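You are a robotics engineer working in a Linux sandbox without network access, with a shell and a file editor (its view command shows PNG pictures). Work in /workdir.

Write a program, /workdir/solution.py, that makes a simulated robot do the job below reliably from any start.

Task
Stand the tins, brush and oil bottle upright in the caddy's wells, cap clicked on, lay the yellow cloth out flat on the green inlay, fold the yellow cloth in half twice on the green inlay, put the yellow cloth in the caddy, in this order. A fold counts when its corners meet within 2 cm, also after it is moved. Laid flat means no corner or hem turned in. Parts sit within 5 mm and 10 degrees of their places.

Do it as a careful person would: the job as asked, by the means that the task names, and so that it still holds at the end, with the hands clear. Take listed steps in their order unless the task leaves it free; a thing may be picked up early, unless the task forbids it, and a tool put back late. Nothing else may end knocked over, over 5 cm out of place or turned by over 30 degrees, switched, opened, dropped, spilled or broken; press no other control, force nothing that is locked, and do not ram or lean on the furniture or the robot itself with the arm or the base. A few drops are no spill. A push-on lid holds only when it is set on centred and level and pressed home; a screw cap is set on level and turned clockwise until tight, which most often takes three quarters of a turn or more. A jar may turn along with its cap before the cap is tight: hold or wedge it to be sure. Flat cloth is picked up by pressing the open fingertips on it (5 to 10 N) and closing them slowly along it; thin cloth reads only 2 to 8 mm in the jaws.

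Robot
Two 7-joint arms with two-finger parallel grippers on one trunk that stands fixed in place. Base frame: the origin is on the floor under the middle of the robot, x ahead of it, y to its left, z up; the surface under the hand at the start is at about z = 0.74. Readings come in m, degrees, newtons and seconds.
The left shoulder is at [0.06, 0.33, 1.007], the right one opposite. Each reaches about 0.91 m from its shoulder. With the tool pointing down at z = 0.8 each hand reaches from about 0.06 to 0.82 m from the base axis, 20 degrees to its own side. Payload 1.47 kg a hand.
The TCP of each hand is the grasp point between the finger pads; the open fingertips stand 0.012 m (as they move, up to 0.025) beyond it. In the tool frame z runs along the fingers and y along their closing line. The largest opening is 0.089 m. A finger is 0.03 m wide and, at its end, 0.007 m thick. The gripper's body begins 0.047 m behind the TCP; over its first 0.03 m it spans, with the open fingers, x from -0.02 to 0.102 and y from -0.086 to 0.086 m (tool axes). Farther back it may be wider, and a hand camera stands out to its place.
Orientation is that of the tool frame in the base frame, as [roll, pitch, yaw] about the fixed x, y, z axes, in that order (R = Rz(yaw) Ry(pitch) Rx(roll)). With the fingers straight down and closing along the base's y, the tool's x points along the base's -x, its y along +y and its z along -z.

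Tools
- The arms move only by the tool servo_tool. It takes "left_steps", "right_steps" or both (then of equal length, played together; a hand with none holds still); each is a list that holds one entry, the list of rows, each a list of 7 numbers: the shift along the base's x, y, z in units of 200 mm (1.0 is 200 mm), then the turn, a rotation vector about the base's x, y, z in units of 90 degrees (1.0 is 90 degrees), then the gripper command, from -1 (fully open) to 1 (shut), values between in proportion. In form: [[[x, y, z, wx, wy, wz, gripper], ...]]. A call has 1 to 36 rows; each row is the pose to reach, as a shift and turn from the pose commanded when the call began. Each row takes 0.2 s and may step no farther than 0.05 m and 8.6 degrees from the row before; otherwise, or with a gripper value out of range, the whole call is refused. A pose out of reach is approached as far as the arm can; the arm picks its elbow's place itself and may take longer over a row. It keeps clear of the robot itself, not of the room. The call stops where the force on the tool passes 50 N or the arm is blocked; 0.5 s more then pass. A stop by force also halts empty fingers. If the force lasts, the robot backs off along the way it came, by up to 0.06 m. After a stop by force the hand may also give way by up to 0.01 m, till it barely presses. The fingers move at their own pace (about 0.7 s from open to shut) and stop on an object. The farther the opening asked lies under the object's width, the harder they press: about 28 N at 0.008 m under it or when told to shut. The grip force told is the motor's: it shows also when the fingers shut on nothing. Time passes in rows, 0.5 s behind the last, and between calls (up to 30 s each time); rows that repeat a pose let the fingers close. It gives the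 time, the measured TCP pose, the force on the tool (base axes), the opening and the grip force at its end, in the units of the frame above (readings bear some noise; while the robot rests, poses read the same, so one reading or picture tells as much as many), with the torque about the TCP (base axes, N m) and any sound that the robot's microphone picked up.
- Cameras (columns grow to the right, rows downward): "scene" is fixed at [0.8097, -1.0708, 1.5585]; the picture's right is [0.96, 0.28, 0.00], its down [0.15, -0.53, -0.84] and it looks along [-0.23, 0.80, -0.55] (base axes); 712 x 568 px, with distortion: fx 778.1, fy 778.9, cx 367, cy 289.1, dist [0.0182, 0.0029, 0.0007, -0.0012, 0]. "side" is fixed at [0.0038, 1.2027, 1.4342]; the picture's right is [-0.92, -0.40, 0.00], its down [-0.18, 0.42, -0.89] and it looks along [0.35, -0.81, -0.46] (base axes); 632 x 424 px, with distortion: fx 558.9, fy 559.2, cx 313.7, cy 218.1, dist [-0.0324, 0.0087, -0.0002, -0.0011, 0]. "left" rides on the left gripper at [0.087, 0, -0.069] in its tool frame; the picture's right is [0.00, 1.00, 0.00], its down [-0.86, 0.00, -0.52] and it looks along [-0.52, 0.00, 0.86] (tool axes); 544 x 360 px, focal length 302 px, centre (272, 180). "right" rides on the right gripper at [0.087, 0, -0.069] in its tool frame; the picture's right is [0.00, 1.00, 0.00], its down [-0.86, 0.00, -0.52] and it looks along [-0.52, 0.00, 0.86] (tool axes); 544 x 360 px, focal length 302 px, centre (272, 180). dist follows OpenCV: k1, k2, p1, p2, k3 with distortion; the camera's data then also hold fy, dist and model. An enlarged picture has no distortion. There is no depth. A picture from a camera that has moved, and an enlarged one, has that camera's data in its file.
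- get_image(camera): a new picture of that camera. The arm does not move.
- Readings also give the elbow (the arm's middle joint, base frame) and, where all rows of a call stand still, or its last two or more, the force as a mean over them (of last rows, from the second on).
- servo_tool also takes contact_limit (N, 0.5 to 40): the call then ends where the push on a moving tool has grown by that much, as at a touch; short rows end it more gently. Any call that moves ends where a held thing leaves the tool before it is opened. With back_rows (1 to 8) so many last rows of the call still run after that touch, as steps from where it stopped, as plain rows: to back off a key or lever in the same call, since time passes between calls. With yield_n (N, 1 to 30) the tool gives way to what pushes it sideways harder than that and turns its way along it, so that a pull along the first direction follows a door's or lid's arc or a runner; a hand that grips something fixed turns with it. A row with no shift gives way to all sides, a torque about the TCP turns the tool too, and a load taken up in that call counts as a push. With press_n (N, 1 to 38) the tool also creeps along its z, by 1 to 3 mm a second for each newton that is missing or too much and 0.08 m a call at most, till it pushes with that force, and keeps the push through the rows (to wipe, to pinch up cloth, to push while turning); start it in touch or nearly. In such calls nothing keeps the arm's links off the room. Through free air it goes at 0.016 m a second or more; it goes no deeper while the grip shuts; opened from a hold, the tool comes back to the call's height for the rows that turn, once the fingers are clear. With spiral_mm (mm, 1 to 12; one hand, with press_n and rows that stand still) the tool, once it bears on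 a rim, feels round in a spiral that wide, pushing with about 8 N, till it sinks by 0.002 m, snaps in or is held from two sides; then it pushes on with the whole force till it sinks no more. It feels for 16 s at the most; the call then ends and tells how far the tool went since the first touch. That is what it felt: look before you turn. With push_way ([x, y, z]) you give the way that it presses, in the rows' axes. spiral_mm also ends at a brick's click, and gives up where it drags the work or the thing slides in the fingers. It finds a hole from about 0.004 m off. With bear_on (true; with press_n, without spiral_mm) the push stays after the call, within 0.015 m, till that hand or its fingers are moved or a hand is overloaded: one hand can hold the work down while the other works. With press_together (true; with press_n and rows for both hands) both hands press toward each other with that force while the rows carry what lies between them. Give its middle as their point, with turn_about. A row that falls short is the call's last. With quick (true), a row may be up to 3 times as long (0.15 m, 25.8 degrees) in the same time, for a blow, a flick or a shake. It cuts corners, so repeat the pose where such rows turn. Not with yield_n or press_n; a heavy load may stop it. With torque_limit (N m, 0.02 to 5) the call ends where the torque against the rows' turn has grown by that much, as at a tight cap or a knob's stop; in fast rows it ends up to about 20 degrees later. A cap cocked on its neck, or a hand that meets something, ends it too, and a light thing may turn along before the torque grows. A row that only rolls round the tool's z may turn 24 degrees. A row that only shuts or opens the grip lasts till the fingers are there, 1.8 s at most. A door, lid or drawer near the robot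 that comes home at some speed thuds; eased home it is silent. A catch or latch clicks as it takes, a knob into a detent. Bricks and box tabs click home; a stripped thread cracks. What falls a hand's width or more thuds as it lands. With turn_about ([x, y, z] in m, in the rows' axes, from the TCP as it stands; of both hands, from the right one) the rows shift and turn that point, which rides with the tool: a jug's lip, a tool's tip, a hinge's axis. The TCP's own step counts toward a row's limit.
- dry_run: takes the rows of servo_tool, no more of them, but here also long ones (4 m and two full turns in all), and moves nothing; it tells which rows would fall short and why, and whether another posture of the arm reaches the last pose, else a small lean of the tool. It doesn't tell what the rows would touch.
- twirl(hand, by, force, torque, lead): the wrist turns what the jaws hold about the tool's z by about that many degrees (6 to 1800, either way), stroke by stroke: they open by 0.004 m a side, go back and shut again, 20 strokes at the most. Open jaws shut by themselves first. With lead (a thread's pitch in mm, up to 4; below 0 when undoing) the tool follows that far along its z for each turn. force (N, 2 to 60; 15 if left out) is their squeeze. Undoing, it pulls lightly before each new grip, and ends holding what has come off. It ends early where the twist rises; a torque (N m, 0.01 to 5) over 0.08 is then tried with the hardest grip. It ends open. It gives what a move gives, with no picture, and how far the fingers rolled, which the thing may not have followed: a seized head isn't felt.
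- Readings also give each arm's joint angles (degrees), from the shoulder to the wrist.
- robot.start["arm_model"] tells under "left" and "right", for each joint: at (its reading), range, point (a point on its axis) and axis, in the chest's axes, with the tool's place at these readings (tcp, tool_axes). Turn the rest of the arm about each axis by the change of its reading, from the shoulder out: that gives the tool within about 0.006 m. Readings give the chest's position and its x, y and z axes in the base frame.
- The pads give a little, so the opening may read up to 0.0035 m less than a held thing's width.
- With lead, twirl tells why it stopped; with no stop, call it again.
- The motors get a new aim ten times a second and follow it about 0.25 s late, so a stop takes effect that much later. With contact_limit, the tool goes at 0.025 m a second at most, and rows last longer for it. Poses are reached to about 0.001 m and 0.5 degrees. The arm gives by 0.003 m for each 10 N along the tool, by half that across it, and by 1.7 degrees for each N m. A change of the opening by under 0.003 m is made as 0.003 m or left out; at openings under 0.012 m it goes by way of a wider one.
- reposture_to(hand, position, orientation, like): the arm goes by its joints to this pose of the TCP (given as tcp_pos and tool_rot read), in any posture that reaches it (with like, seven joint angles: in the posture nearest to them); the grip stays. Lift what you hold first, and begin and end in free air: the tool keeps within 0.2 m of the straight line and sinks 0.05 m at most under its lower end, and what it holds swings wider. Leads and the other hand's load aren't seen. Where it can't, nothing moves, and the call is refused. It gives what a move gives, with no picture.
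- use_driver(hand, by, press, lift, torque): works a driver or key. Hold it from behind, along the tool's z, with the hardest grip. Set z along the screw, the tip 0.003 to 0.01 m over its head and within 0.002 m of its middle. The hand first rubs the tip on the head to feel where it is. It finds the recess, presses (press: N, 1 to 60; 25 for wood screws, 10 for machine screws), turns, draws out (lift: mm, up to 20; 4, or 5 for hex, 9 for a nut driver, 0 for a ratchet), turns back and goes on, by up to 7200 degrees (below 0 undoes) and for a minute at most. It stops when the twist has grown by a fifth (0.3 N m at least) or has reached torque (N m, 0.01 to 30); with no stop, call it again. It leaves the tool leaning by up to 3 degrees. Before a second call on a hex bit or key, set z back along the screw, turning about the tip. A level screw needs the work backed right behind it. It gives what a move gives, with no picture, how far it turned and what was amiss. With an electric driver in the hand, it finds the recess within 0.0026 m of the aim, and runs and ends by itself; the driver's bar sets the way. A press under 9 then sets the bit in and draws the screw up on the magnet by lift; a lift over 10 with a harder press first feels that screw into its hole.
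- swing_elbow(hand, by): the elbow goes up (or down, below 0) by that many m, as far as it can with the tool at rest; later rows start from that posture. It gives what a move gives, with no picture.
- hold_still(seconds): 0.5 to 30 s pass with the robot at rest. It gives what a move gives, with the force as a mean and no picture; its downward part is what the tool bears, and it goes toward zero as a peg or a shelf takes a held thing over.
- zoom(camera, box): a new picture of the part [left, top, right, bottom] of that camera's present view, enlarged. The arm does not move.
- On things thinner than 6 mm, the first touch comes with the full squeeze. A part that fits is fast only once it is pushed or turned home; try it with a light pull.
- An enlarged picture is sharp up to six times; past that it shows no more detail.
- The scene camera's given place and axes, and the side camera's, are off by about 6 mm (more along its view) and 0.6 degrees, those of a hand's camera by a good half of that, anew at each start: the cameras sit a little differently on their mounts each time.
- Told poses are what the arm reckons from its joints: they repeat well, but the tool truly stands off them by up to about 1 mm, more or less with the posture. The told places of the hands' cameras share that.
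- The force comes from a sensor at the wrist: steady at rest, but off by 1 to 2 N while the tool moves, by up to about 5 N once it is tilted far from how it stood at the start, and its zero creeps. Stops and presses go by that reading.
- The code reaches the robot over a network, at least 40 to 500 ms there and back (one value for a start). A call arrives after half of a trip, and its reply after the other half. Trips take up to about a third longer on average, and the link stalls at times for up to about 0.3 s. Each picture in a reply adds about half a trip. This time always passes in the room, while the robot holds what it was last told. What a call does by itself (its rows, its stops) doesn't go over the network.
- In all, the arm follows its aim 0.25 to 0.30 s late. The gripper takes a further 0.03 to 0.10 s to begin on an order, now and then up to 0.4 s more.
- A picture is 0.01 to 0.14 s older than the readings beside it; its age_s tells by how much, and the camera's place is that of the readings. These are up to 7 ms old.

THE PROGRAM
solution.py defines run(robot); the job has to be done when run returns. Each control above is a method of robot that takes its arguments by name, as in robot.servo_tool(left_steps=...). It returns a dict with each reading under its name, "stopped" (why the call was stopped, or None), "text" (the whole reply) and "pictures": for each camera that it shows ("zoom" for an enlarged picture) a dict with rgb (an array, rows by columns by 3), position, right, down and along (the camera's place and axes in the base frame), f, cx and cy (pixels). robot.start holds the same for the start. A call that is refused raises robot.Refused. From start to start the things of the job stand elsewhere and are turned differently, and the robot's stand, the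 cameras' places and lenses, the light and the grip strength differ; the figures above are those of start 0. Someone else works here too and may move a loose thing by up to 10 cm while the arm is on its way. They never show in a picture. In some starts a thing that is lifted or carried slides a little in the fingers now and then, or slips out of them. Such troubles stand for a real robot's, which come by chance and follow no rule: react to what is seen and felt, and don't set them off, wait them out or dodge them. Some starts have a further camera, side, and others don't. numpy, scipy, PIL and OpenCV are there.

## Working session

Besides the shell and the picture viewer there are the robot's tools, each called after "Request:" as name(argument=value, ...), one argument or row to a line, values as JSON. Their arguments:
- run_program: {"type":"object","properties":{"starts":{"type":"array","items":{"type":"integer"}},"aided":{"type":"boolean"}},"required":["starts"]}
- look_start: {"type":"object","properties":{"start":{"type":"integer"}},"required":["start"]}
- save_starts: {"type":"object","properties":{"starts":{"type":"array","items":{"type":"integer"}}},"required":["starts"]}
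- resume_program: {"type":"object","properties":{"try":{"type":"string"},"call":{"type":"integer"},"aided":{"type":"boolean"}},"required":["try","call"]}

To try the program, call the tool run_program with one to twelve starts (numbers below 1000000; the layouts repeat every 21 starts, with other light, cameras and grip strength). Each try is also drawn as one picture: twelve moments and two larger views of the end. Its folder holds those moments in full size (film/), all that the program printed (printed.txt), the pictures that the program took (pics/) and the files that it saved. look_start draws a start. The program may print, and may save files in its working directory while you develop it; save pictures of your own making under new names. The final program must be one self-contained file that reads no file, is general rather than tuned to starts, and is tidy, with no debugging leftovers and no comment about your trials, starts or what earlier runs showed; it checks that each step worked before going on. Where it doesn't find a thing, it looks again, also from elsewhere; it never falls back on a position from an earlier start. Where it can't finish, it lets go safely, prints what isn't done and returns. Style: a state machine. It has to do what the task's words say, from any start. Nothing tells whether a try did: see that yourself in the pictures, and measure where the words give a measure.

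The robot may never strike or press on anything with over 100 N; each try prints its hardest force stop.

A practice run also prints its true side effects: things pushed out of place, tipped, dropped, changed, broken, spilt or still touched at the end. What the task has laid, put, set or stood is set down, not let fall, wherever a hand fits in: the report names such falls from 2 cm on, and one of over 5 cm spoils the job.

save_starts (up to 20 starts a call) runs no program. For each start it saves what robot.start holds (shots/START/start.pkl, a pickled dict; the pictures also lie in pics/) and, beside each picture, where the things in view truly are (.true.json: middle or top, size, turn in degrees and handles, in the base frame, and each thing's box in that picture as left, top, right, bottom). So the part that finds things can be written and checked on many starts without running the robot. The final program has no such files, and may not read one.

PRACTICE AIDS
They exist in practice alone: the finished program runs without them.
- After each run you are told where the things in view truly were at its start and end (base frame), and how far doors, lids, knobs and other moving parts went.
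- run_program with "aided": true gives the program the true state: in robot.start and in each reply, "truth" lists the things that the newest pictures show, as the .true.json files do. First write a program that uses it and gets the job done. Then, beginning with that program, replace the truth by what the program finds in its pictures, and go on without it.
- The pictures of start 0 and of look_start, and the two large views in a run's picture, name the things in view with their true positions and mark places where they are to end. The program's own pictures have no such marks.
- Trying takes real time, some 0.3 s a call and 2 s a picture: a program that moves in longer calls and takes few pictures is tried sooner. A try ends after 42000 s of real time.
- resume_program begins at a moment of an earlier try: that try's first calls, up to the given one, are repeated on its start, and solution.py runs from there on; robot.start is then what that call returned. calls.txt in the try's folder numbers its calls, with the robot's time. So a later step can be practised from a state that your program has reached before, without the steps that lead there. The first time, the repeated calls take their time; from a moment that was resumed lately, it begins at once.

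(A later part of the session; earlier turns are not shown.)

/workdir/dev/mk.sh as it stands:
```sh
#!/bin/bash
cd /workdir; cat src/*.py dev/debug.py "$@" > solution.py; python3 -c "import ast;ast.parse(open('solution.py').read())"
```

```bash
cd /workdir && cat src/80_folder.py dev/debug.py; cat dev/lab21.py; cat dev/flow.py dev/f2tab.py
```

```text
# ----------------------------------------------------------------------------
# Spreading, squaring and folding the cloth, and putting it away
# ----------------------------------------------------------------------------

class Folder(Pincher):
    OFFS = (0, 15, -15, 30, -30, 45, -45, 60, -60, 75, -75)
    HIGH = 0.44
    STRIP = 0.007
    RETAKES = ((-0.003, 0.0, 0.044, 0), (0.003, 0.006, 0.044, 0), (0.0, -0.002, 0.048, 2), (0.0, 0.006, 0.038, 3.5))
    ASLANT = ((0.09, -0.09, 0.47), (0.07, -0.1, 0.4), (0.17, -0.02, 0.19), (0.28, 0.07, 0.05), (0.32, 0.1, 0.02))

    def __init__(self, scout):
        super().__init__(scout)
        self.missed = []
        self.crosswise = False
        self.creased = {"near": False, "far": False}
        self.top = 1

    # Spreading

    @staticmethod
    def corner_pinch(corner, toward):
        """A pinch in a corner that closes square to its side that leads toward another corner."""
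        inward = unit(corner.sides.sum(0))
        along, other = sorted(corner.sides, key=lambda side: -side @ unit(toward - corner.tip))
        if corner.sharp > 0.4 and abs(along @ other) < 0.35:
            return Pinch(corner.tip + 0.016 * along + 0.0105 * other, azimuth(across(along)), 0.043)
        return Pinch(corner.tip + 0.022 * inward, azimuth(inward), 0.046)

    def corner_pairs(self, sheet, wanted):
        """Corners for the left and the right hand, best those near the wanted points,
        else the cloth's own that end a whole short side: [(score, a, b)]."""
        options = []
        corners = [c for c in sheet.corners if c.tip[0] > self.inlay.near - 0.02]
        for a, b in itertools.permutations(corners, 2):
            span, line = norm(a.tip - b.tip), unit(a.tip - b.tip)
            if span > 0.12 and abs(wrap(90 - azimuth(line))) < 115:
                between = b.tip + np.linspace(0.15, 0.85, 8)[:, None] * span * line
                edge = ramp(np.mean([sheet.off_outline(p) for p in between]), 0.018, 0.008) * max(a.sharp, b.sharp)
                ahead = ramp(-(sheet.middle - a.tip) @ across(line), 0.0, 0.05) * ramp(line[1], 0.3, 0.8)
                whole = max(4 * ramp(abs(span - SHORT + 0.002), 0.02, 0.01), 2.5 * ramp(abs(span - LONG), 0.02, 0.01),
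                            1.5 * ramp(abs(span - 0.285), 0.07, 0.035))
                score = (1.5 * (a.sharp + b.sharp) + 5 * min(span, 0.3) + edge * (1.5 + 1.2 * ahead + whole)
                         - 2 * (span > LONG + 0.025) - 4 * (self.crosswise and span > 0.35)
                         - sum(0.8 for p in self.missed for c in (a, b) if norm(p - c.tip) < 0.04)
                         + sum(6 for p in wanted for c in (a, b) if norm(p - c.tip) < 0.04))
                options.append((score, a, b))
        return sorted(options, key=lambda o: -o[0])

    def take_corners(self, sheet, xy, wanted):
        """Pinches the cloth at the best two corners that can be reached and lifted; None if it isn't held."""
        pairs, options = self.corner_pairs(sheet, wanted), []
        for score, a, b in pairs[:30]:
            if len(options) < 8:
                pinches = {"left": self.corner_pinch(a, b.tip), "right": self.corner_pinch(b, a.tip)}
                options += [(score - 0.4 * cost, hold, a, b) for cost, hold in self.holds_for(pinches, xy, self.HIGH, self.OFFS)]
        for score, hold, a, b in sorted(options, key=lambda o: -o[0]):
            if self.approach(hold.poses, hold.lifting(xy, self.HIGH)):
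                log('   choose', round(score, 2), round(pairs[0][0], 2), round(hold.line), [(c.tip.round(3).tolist(), round(c.sharp, 2)) for c in (a, b)])  #DBG
                self.missed += [a.tip, b.tip]
                if self.pinch(hold.poses, 6):
                    return hold
                self.missed = self.missed[:-2] + [c.tip for h, c in zip(HANDS, (a, b)) if not self.holds(h)]
                self.set_down()
                return None
        self.fetch(sheet)
        return None

    def fetch(self, sheet):
        """Draws the cloth toward the near middle of the lane with one hand, so that other corners come in reach."""
        inlay = self.inlay
        goal = np.array([inlay.near + 0.15, inlay.middle(SHORT)])
        inner = sheet.border[::25] + 0.03 * np.array([unit(sheet.middle - p) for p in sheet.border[::25]])
        spots = [p for p in inner if p[0] > inlay.near + 0.01 and all(norm(p - other) > 0.04 for other in self.missed)]
        by = goal - sheet.middle if norm(goal - sheet.middle) > 0.05 else np.array([0.1, 0.0])
        for spot, hand in itertools.product(sorted(spots, key=lambda p: -p @ by)[:12], HANDS):
            for _, q in self.stances(hand, Pinch(spot, azimuth(by), 0.05), 0, self.OFFS)[:1]:
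                end = np.maximum(spot + by, (inlay.near + 0.04, inlay.right + 0.04))
                there = {hand: by_tip(hand, at(end, self.room.table + 0.06), q[3], q[4:6])}
                self.scout.park(*HANDS)
                if self.approach({hand: q}, [there]):
                    self.missed.append(spot)
                    if self.pinch({hand: q}, 8, lift=0.05):
                        self.carry([there], step=0.03)
                    return self.set_down([hand])
        raise Trouble("no part of the cloth can be reached")

    def drape(self, hold, y, low, end):
        """Lowers the hanging cloth before the table's edge and draws it along the line y onto the inlay,
        as far as x = end or until nothing trails."""
        near = self.inlay.near
        limit = near + 0.2
        while limit < near + LONG + 0.03 and self.wrists_clear(hold.at((limit + 0.005, y), 0.003)):
            limit += 0.005
        before, last = near - 0.06, min(near + LONG - 0.012, limit - 0.03)
        end = min(end, last)
        log('   DRAPE', round(end - near, 3), round(limit - near, 3))  #DBG
        self.carry([hold.at((before, y), self.HIGH)] + [hold.at((before, y), low)] * 3)
        self.carry([hold.at((before + share * (end - before), y), height)
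                    for share, height in ((0.35, 0.6 * low), (0.75, 0.045), (0.95, 0.025))], step=0.03)
        while end < last and self.trails():
            end = min(end + 0.06, last)
            self.carry([hold.at((end - 0.015, y), 0.025)], step=0.02)
        self.carry([self.lowered(hold.at((end, y), 0.0), 0.004)], step=0.02)
        logcloth2(self, 'laid')  #DBG
        self.let_go(HANDS, self.room.table + 0.003, (min(0.04, limit - end), 0))
        self.missed = []

    def spread(self, sheet, wanted=()):
        """Lifts the cloth by two corners, pulls it taut and lays it out."""
        arms, inlay = self.arms, self.inlay
        aloft = np.array([inlay.near + 0.06, inlay.middle(SHORT)])
        hold = self.take_corners(sheet, aloft, wanted)
        if hold is None:
            return
        creased, self.creased = self.creased, dict.fromkeys(self.creased, False)
        turned_over = (sheet.middle - hold.middle) @ heading(hold.line - 90) > 0.05
        self.carry(hold.lifting(aloft, self.HIGH))
        arms.move({h: [moved(arms.pose(h), (0, SIDE[h] * max(0.02, 0.48 - hold.span) / 2, 0))] for h in HANDS},
                  step=0.02, contact_limit=3)
        hold = Hold({h: arms.pose(h) for h in HANDS}, self.room.table)
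        log('   TAUT', round(hold.span, 4), arms.force('left'), arms.force('right'))  #DBG
        by_its_end = sheet.nearly_open and abs(hold.span - 0.265) < 0.035
        low, length = (0.3, LONG) if by_its_end else (0.16, 0.23)
        ends = ("far", "near") if turned_over else ("near", "far")
        self.creased = {end: by_its_end and creased[was] for end, was in zip(("near", "far"), ends)}
        y = inlay.middle(min(hold.span, LONG - 0.03) + 0.025)
        self.crosswise, hold.span = hold.span > 0.34, min(hold.span - 0.005, 0.33)
        hold.straighten((inlay.near + 0.1, y), 0.1)
        self.carry([hold.at((aloft[0], y), self.HIGH)])
        self.drape(hold, y, low, inlay.near + length)

    def unhem(self, sheet):
        """Spreads the cloth by the long side whose hem stands up; pinched and pulled taut, that is bent back."""
        aside = max((0, 1), key=lambda side: self.gape(sheet, 0.3, side))
        self.spread(sheet, [sheet.point(0, aside), sheet.point(1, aside)])

    def peel(self, hand, q):
        """Pinches lightly, anew if need be, until the jaws have the top layer alone; failing that, more layers."""
        for opening, force, thickest in ((0.03, 4, 0.003), (0.027, 4, 0.003), (0.034, 3, 0.003), (0.04, 7, 0.02)):
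            if self.pinch({hand: moved(q, opening=opening)}, force, lift=0.012) and self.arms.width(hand) < thickest:
                return True
            self.arms.shift(hand, opening=0.03)
        return False

    def shake_out(self, sheet):
        """Lifts the cloth by the top layer at one corner, so that its folds fall open, and lays it out aslant.
        As only one hand has it, it stays over the table."""
        inlay, table = self.inlay, self.room.table
        y = inlay.middle(SHORT)
        self.scout.park(*HANDS)
        self.crosswise = False
        self.creased = dict.fromkeys(self.creased, False)
        for corner in sorted(sheet.corners, key=lambda c: norm(c.tip - (inlay.near, inlay.right))
                             + sum(norm(p - c.tip) < 0.04 for p in self.missed)):
            inward = unit(corner.sides.sum(0))
            pinch = Pinch(corner.tip + 0.038 * inward, azimuth(inward), 0.04)
            for hand in sorted(HANDS, key=lambda h: -SIDE[h] * y) * int(pinch.point[0] > inlay.near):
                tips = [at(pinch.point, table + 0.2)] + [(inlay.near + ahead, y + SIDE[hand] * aside, table + height)
                                                        for ahead, aside, height in self.ASLANT]
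                for _, q in self.stances(hand, pinch, 0, self.OFFS)[:2]:
                    way = [{hand: by_tip(hand, np.array(tip), q[3])} for tip in tips]
                    if self.approach({hand: q}, way):
                        self.missed.append(corner.tip)
                        if self.peel(hand, q):
                            self.carry(way[:2])
                            self.carry(way[2:] + [self.lowered(way[-1], 0.004)], step=0.03)
                            self.let_go([hand], table + 0.003, 0.025 * unit((1, SIDE[hand])))
                            self.missed = []
                        return
        self.fetch(sheet)

    # Shifting it with the fingertips

    def touch(self, spots, ways, force):
        """Presses the shut fingertips on the cloth at spots from which they can slide on by ways, both given by hand.
        Returns the reading that stands for the force, or None if they cannot get there."""
        ends = {}
        for h, spot in spots.items():
            out, level = outward(h, spot), self.floor(spot)
            ends[h] = resting(h, by_tip(h, at(spot + ways[h], level), out + wrap(azimuth(ways[h]) - out, 180)), level)
        poses = {h: moved(q, at(-ways[h], 0)) for h, q in ends.items()}
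        return self.press(poses, force) if self.wrists_clear(ends) and self.approach(poses, [ends]) else None

    def slide(self, ways, reading):
        """Slides the pressing fingertips by ways and lifts them."""
        arms = self.arms
        arms.move({h: [moved(arms.pose(h), at(way, 0))] * 3 for h, way in ways.items()},
                  step=max(0.002, *(norm(way) / 10 for way in ways.values())), press_n=reading, push_way=DOWN)
        arms.move({h: [moved(arms.pose(h), 0.04 * UP)] for h in ways})

    def draw(self, choices, ways, force):
        """Draws the cloth by ways with the fingertips, at the first choice of spots that they can get to."""
        for spots in choices:
            reading = self.touch(spots, ways, force)
            if reading:
                return self.slide(ways, reading)

    def settle(self, sheet):
        """Draws the cloth by its far end till all of it is on the inlay."""
        near, right, left = self.inlay.overhang(sheet.border)
        ends = {h: sheet.border[np.argmax(sheet.border @ (1, SIDE[h]))] for h in HANDS}
        by = np.array([0.07 if near > 0.018 else max(near + 0.008, 0.004), max(right + 0.006, 0) - max(left + 0.006, 0)])
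        log('   SETTLE', by.round(4))  #DBG
        self.draw([{h: end + inset * unit(sheet.middle - end) for h, end in ends.items()} for inset in np.arange(0.035, 0.13, 0.015)],
                  {h: by for h in HANDS}, 6)

    def square(self, sheet):
        """Pulls the shorter diagonal of the flat cloth out, so that its corners stand square."""
        choices = [{h: sheet.point(far if SIDE[h] * sheet.skew < 0 else 0.08, 0.5 + 0.42 * SIDE[h]) for h in HANDS}
                   for far in (0.92, 0.88, 0.84)]
        pull = unit(choices[0]["left"] - choices[0]["right"]) * (0.0055 + abs(sheet.skew) / 1.1)
        log('   SQUARE', round(sheet.skew * 1000, 1))  #DBG
        self.draw(choices, {h: SIDE[h] * pull / 2 for h in HANDS}, 7)

    # Folding

    @staticmethod
    def line_pinches(left, right, open_end=None):
        return {h: Pinch(point, azimuth(across(left - right)), 0.044, SIDE[h] * unit(right - left) if h == open_end else None)
                for h, point in zip(HANDS, (left, right))}

    def crease(self, sheet):
        """Creases the near half of the flat cloth along its middle, and draws it flat again. Once the cloth is
        turned over and folded, this half lies under the other, out of the fingers' reach, and bends where it was creased."""
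        near_end, middle = sheet.point(0, 0.5), sheet.point(0.5, 0.5)
        line = unit(middle - near_end)
        points = (near_end + 0.018 * line, middle - 0.04 * line)
        options = [option for order in (1, -1) for option in self.holds_for(self.line_pinches(*points[::order]), np.mean(points, 0), 0.02)]
        for _, hold in sorted(options, key=lambda o: o[0]):
            if self.approach(hold.poses):
                reading = self.nip(hold.poses, 5.5)
                self.creased["near"] = all(map(self.holds, HANDS))
                logcloth2(self, 'creased')  #DBG
                return self.unpinch(hold.poses, reading)
        raise Trouble("the line to be creased cannot be reached")

    def take_line(self, left, right, force, xy, height, open_end=None):
        """Pinches up the cloth at two points and lifts it to over xy, so that it hangs in halves from the line
        through them; None if it isn't held. Where it lies doubled, with an open end at one hand, both layers have
        to be squeezed: the pinch is made anew while the jaws have one alone, or a pleat props them apart."""
        aside, pinches = unit(across(left - right)), self.line_pinches(left, right, open_end)

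        def single():
            return open_end and self.arms.width(open_end) < 0.00305

        for _, hold in self.holds_for(pinches, xy, height) + self.holds_for(self.line_pinches(left, right), xy, height):
            if self.approach(hold.poses, hold.lifting(xy, height)):
                log('   FOLD line', round(hold.line, 1), hold.middle.round(4), round(hold.span, 4))  #DBG
                poses, reading = hold.poses, self.nip(hold.poses, force)
                for shift, deeper, opening, more in self.RETAKES:
                    if single() or open_end and self.arms.width(open_end) > 0.0075:
                        self.unpinch(poses, reading)
                        logcloth2(self, 'unpinched')  #DBG
                        poses = {h: moved(q, at(shift * aside + deeper * pinches[open_end].inward, 0), opening=opening)
                                 for h, q in hold.poses.items()}
                        reading = self.nip(poses, force + more)
                if single():
                    return self.unpinch(poses, reading)
                if not self.lift(HANDS, 0.015):
                    return self.set_down()
                logcloth2(self, 'pinched')  #DBG
                self.carry([hold.at(hold.middle, height, hold.line)] + hold.lifting(xy, height)[1:], step=0.025)
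                return hold
        raise Trouble("the line to be folded along cannot be reached")

    def fold_first(self, sheet, force):
        """Folds the cloth across its length and draws it over the table's edge onto the inlay, the fold ahead.
        The lower half is left a trifle longer, so that a pinch at the open end takes both layers."""
        near, y = self.inlay.near, self.inlay.middle(SHORT)
        left, right = (sheet.point(0, aside) + unit(sheet.point(1, aside) - sheet.point(0, aside))
                       * ((LONG + sheet.length(aside)) / 4 + 0.001 - self.STRIP / 2) for aside in (1, 0))
        inset = 0.018 * unit(left - right)
        hold = self.take_line(left - inset, right + inset, force, np.array([near - 0.06, y]), 0.214)
        if hold:
            self.carry([hold.at((near - 0.06, y), 0.124)] * 3, step=0.025)
            way = [hold.at((near + x, y), height) for x, height in ((0.037, 0.074), (0.164, 0.025), (0.214, 0.015))]
            self.carry(way + [self.lowered(way[-1], 0.008)], step=0.02)
            self.let_go(HANDS, self.room.table + 0.012, (0.02, 0))

    def fold_second(self, sheet, top, force):
        """Folds the cloth across its width in the same way, with its left (1) or right (-1) half on top.
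        The fold is left round, to be taken by later."""
        near, y, self.top = self.inlay.near, self.inlay.right + 0.23, top
        far_end, near_end = sheet.point(1, 0.5), sheet.point(0, 0.5)
        line = unit(far_end - near_end)
        points = (far_end - 0.04 * line, near_end + 0.0115 * line)[::self.top]
        hold = self.take_line(*points, force, np.array([near - 0.01, y]), 0.16, HANDS[self.top > 0])
        if hold:
            for height in (0.16, 0.05):
                self.carry([hold.at((near - 0.09, y), height, back=15)] * 2, step=0.025)
            way = [hold.at((near + x, y), height, back=15) for x, height in ((0.01, 0.036), (0.094, 0.025), (0.145, 0.02))]
            self.carry(way + [self.lowered(way[-1], 0.008)], step=0.02)
            logcloth2(self, 'laid')  #DBG
            self.let_go(HANDS, self.room.table + 0.01)

    # Putting it away

    def view_tray(self):
        view = self.scout.view_of("right", self.room.caddy.tray(), 0.36)
        if view is None:
            raise Trouble("the right hand cannot look into the tray")
        return view

    def towing(self, start, way):
        """The way from a point into the tray for a cloth that trails toward `way`: [(tip, turn of the cloth)]."""
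        caddy = self.room.caddy
        gate, end, inward = caddy.point(0, 0.15)[:2], caddy.point(0, -0.03)[:2], heading(caddy.yaw - 90)
        a, b, c, d = start, start - 0.07 * way, gate - 0.65 * norm(gate - start) * inward, gate
        t = np.linspace(0, 1, 21)[1:, None]
        path = np.vstack([(1 - t) ** 3 * a + 3 * t * (1 - t) ** 2 * b + 3 * t ** 2 * (1 - t) * c + t ** 3 * d,
                          np.linspace(gate, end, 13)[1:]])
        found, trail = [], way
        for last, point in zip([start, *path], path):
            trail = unit(last + 0.07 * trail - point)
            height = np.interp((end - point) @ inward, (0, 0.004, 0.028, 0.09, 0.18, 0.25), (0.016, 0.025, 0.06, 0.07, 0.06, 0.025))
            found.append((at(point, self.room.table + height), wrap(azimuth(trail) - azimuth(way))))
        return found

    def stow(self, sheet, bite, force, choosy):
        """Takes the folded cloth by the middle of its last fold and tows it over the caddy's side into the tray.
        Tells whether it was taken; if choosy, only with all layers and no pleat between the jaws."""
        spine, way = sheet.spine
        pinch = Pinch(spine + (bite - 0.01) / 2 * way, azimuth(way), bite + 0.01)
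        path = self.towing(spine + bite * way, way)
        for _, q in self.stances("right", pinch, path[-1][1])[:6]:
            stations = [{"right": by_tip("right", tip, q[3] + turn, (1 - k / len(path)) * q[4:6])} for k, (tip, turn) in enumerate(path)]
            if self.approach({"right": q}, stations[2::3] + stations[-1:]):
                self.scoop("right", q, way, force)
                if not self.holds("right") or choosy and not 0.0033 < self.arms.width("right") < 0.007:
                    self.set_down(["right"])
                    return False
                logcloth2(self, 'laid')  #DBG
                self.carry(stations, step=0.02)
                logcloth2(self, 'laid')  #DBG
                self.let_go(["right"], self.room.caddy.tray()[2] + 0.01)
                return True
        raise Trouble("the folded cloth cannot be reached")

    def lies_in_tray(self):
        """Looks whether all of the cloth lies in the tray, with its corners still together."""
        caddy, view, far = self.room.caddy, self.view_tray(), int(self.top < 0)
        level = caddy.tray()[2] + 0.004
        sheet = Sheet.find([view], Plan(caddy.top[:2] - 0.25, caddy.top[:2] + 0.3, 0.001), level)
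        logsheet(self, sheet, [view], 'tray'); sheet and log('   TRAYFIT', round(1000 * sheet.misfit(2, 0.01), 1))  #DBG
        return bool(sheet and sheet.whole and all(caddy.over_tray(at(p + 0.05 * (sheet.middle - p), 0)) for p in sheet.border[::10])
                    and sheet.misfit(2, 0.01) < MISFIT[2] and sheet.ledge(view, level, far) < 0.012
                    and self.gape(sheet, far, 1) < GAPE[2])

# ---- development only
import time as _time, pickle as _pickle
_LOG=open('log.txt','w')
def log(*a):
    print(*a,file=_LOG); _LOG.flush()
_call0=Arms.call
_N=[0]; _T0=_time.time(); TRUTH={}
def _call(self,name,**k):
    t=_time.time()
    try: r=_call0(self,name,**k)
    except Trouble as e:
        log('REFUSED',e); raise
    _N[0]+=1
    s=f'#{_N[0]} {name} t={r.get("time_s")} real{_time.time()-t:.0f}'
    if name=='servo_tool':
        s+=' '+str({a:b for a,b in k.items() if 'steps' not in a} or '')
        for h in HANDS:
            if h+'_steps' in k:
                s+=f' n{len(k[h+"_steps"][0])} {h[0].upper()}{np.round(self.pose(h)[:3],4).tolist()}{np.round(self.pose(h)[3:6]).astype(int).tolist()} F{r[h+"_wrist_force"]} w{r[h+"_width"]} g{r[h+"_finger_force"]}'
        extra=[l for l in r['text'].split('\n') if not l.startswith(('time_s','left_','right_','chest','left joints','right joints'))]
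        if extra: s+=' | '+' '.join(extra)[:200]
    elif name=='dry_run': s+=' '+r['text'][:400]
    else: s+=' '+str(k)
    if r.get('truth'):
        for x in r['truth']:
            TRUTH[x['name']+('T' if 'top' in x else '')]=x
    log(s)
    return r
Arms.call=_call
for _x in []: pass
def truth0(robot):
    for x in robot.start.get('truth',[]): TRUTH[x['name']+('T' if 'top' in x else '')]=x
def logcloth(tag=''):
    if 'yellow cloth' not in TRUTH: return None
    t=TRUTH['yellow cloth']; c=np.array(t['own_corners'])
    log('   CLOTH',tag,t['own_corners'],t['lies_open'],t['top_z'],'sides',np.round(np.linalg.norm(c-np.roll(c,-1,0),axis=1),3))
    return c

NAMES={POLISH:'polish tin',WAX:'wax tin',BOTTLE:'oil bottle',CAP:'black bottle cap',BRUSH:'dusting brush'}
def logtruth(shape,place):
    t=TRUTH.get(NAMES[shape])
    if t: log('      vs truth',np.round((place[0]-t['centre'])*1000,1),'truth',t['centre'],t['yaw'],t['tilt'])
_K=[0]
def keep(tag,*things):
    _pickle.dump((things,TRUTH.get('yellow cloth')),open(f'k{_K[0]:02d}_{tag}.pkl','wb')); log('   kept',_K[0],tag); _K[0]+=1
def bare(v):
    return {k:x for k,x in v.__dict__.items() if k not in ('tones','colours','clear')}
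def logsheet(F,S,views,tag='look'):
    keep(tag,[bare(v) for v in views],(F.inlay.near,F.inlay.right-0.33*(tag=='tray')))
    if S is None: return
    o=np.array([F.inlay.near,F.inlay.right]); t=TRUTH.get('yellow cloth'); s=''
    if t:
        c=np.array(t['own_corners']); d=np.linalg.norm(c[:,None]-c[None],axis=2)
        s=f" | open {t['lies_open']} c {((c-[*o,0.741])*1000).round().astype(int).tolist()} pairs {[round(1000*d[i,j]) for i,j in ((0,3),(1,2),(0,1),(2,3),(0,2),(1,3))]}"
    log(f"   SHEET k{_K[0]-1} area {S.area/LONG/SHORT:.3f} L {[round(1000*S.length(a)) for a in (0.1,0.9)]} W {[round(1000*S.width(a)) for a in (0.1,0.9)]} short {[round(v*1000) for v in S.shortfalls()] if S.nearly_open else ''} over {(F.inlay.overhang(S.border)*1000).round().astype(int).tolist()}"+s)
def logcloth2(F,tag):
    if 'yellow cloth' not in TRUTH: return
    F.arms.call('get_image',camera='scene'); o=np.array([F.inlay.near,F.inlay.right,0.741])
    log('   ',tag,((np.array(TRUTH['yellow cloth']['own_corners'])-o)*1000).round().astype(int).tolist(),'tips',[((tip_of(F.arms.pose(h))-o)*1000).round().astype(int).tolist() for h in HANDS])

def loggape(rise,back,point,shifts):
    t=TRUTH.get('yellow cloth'); s=''
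    if t:
        c=np.array(t['own_corners']); c=c[np.linalg.norm((c-point)[:,:2],axis=1)<0.05]; s=((c-point)*1000).round().astype(int).tolist()
    log('   GAPE',round(1000*np.hypot(rise,back),1),'rise',round(rise*1000,1),'back',round(back*1000,1),[(round(1000*float(a),1),round(float(b),2)) for a,b in shifts],'truth',s)

class _Fake:
    point=Sheet.point
    def __init__(s,x0,x1,y0,y1): s.quad=np.array([(x0,y0),(x0,y1),(x1,y1),(x1,y0)]); s.middle=s.quad.mean(0)
def _look(self):
    global cloth_coloured
    F=self.folder; sheet=F.look(); n,r=F.inlay.near,F.inlay.right; cx,cy=self.room.caddy.top[:2]
    for a in (0,1):
        try: F.gape(sheet,0,a)
        except (Trouble,ValueError) as e: print('real',a,repr(e))
    cloth_coloured=lambda p: np.ones(p.shape[:2],bool)
    f1=_Fake(n+0.01,n+0.22,r+0.03,r+0.33); f2=_Fake(n,n+0.15,r+0.125,r+0.335); tr=_Fake(cx-0.105,cx+0.105,cy-0.045,cy+0.105); fl=_Fake(n,n+0.41,r+0.03,r+0.33)
    for name,S,ah,a in (('f1',f1,0,0),('f1',f1,0,1),('f2',f2,0,0),('hem',fl,0.3,0),('hem',fl,0.3,1),('tr',tr,0,1),('tr',tr,1,1)):
        try: F.gape(S,ah,a)
        except (Trouble,ValueError) as e: print(name,ah,a,repr(e))
    return self.finish
Job.look_at_cloth=_look
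import sys,re,glob,numpy as np
for d in sorted(glob.glob('/workdir/runs/'+sys.argv[1]),key=lambda d:int(d.split('start')[-1])):
    out=[];state=''
    for l in open(d+'/log.txt'):
        t=l.split()
        if not t: continue
        if t[0]=='=====':
            state=t[1]
            m={'settle_cloth':'s','crease_cloth':'K','smooth_cloth':'m','fold_cloth_again':'G','press_cloth':'i','square_cloth':'q','fold_cloth':'F','stow_cloth':'STOW'}.get(state)
            if m: out.append(m)
        if t[0]=='choose': out.append('c')
        if t[0]=='PINCH' and state=='spread_cloth' and t[1] in('3','4','8','9'): out.append('p' if t[1] in '34' else 'f')
        if t[0]=='TAUT': out.append(f'({float(t[1])*100:.0f})')
        if t[0]=='TROUBLE': out.append('!')
        if t[0]=='UNWIND': out.append('U')
        if t[0]=='SHEET':
            s=f' {t[1][1:]}:{float(t[3])*100:.0f}'
            m=re.search(r'pairs (.*)',l)
            if m:
                p=eval(m.group(1))
                if max(p)<120: s+=f'<<{max(p)}>>'
                elif max(p[:2])<60: s+=f'<{p[0]},{p[1]}>'
            out.append(s)
    print(d.split('start')[-1],''.join(out)[:900])
import glob,re,sys,numpy as np
rows=[]
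for d in sorted(glob.glob('runs/*'),key=lambda d:int(d.split('/')[-1].split('_')[0])):
    if int(d.split('/')[-1].split('_')[0])<int(sys.argv[1]): continue
    try: L=open(d+'/log.txt').read().split('\n')
    except: continue
    st=None;prev=None
    for l in L:
        if l.startswith('====='):
            s=l.split()[1]
            if s not in('look_at_cloth',): st='check_cloth' if s=='_chk' else s
        m=re.search(r'SHEET k(\d+) area ([\d.]+) L (\[.*?\]) W (\[.*?\]).* c (\[\[.*\]\]) pairs (\[.*\])',l)
        if m and float(m.group(2))<0.31 and st in('fold_cloth_again','press_cloth','check_cloth'):
            c=np.array(eval(m.group(5))); e=max(eval(m.group(6)))
            rows.append((st,e,d[5:],m.group(1),m.group(2),m.group(3),m.group(4),np.ptp(c,axis=0).tolist()))
for st in ('fold_cloth_again','press_cloth','check_cloth'):
    print(st)
    for r in sorted([r for r in rows if r[0]==st],key=lambda r:r[1]): print('  ',*r[1:])
```

```bash
cd /workdir && grep -c peck runs/123_*/log.txt | tr '\n' ' '; echo; echo "Job.PATIENCE=5200" > dev/lab22.py && dev/mk.sh dev/lab22.py && tail -3 solution.py && df -h /workdir | tail -1
```

```text
runs/123_start100/log.txt:1 runs/123_start23/log.txt:1 runs/123_start37/log.txt:0 runs/123_start41/log.txt:0 runs/123_start46/log.txt:0 runs/123_start60/log.txt:0 runs/123_start62/log.txt:0 runs/123_start66/log.txt:0 runs/123_start83/log.txt:2 runs/123_start84/log.txt:1 runs/123_start87/log.txt:0 runs/123_start95/log.txt:0 
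        c=np.array(t['own_corners']); c=c[np.linalg.norm((c-point)[:,:2],axis=1)<0.05]; s=((c-point)*1000).round().astype(int).tolist()
    log('   GAPE',round(1000*np.hypot(rise,back),1),'rise',round(rise*1000,1),'back',round(back*1000,1),[(round(1000*float(a),1),round(float(b),2)) for a,b in shifts],'truth',s)
Job.PATIENCE=5200
/dev/vda        252G  6.1G   76G   8% /
```

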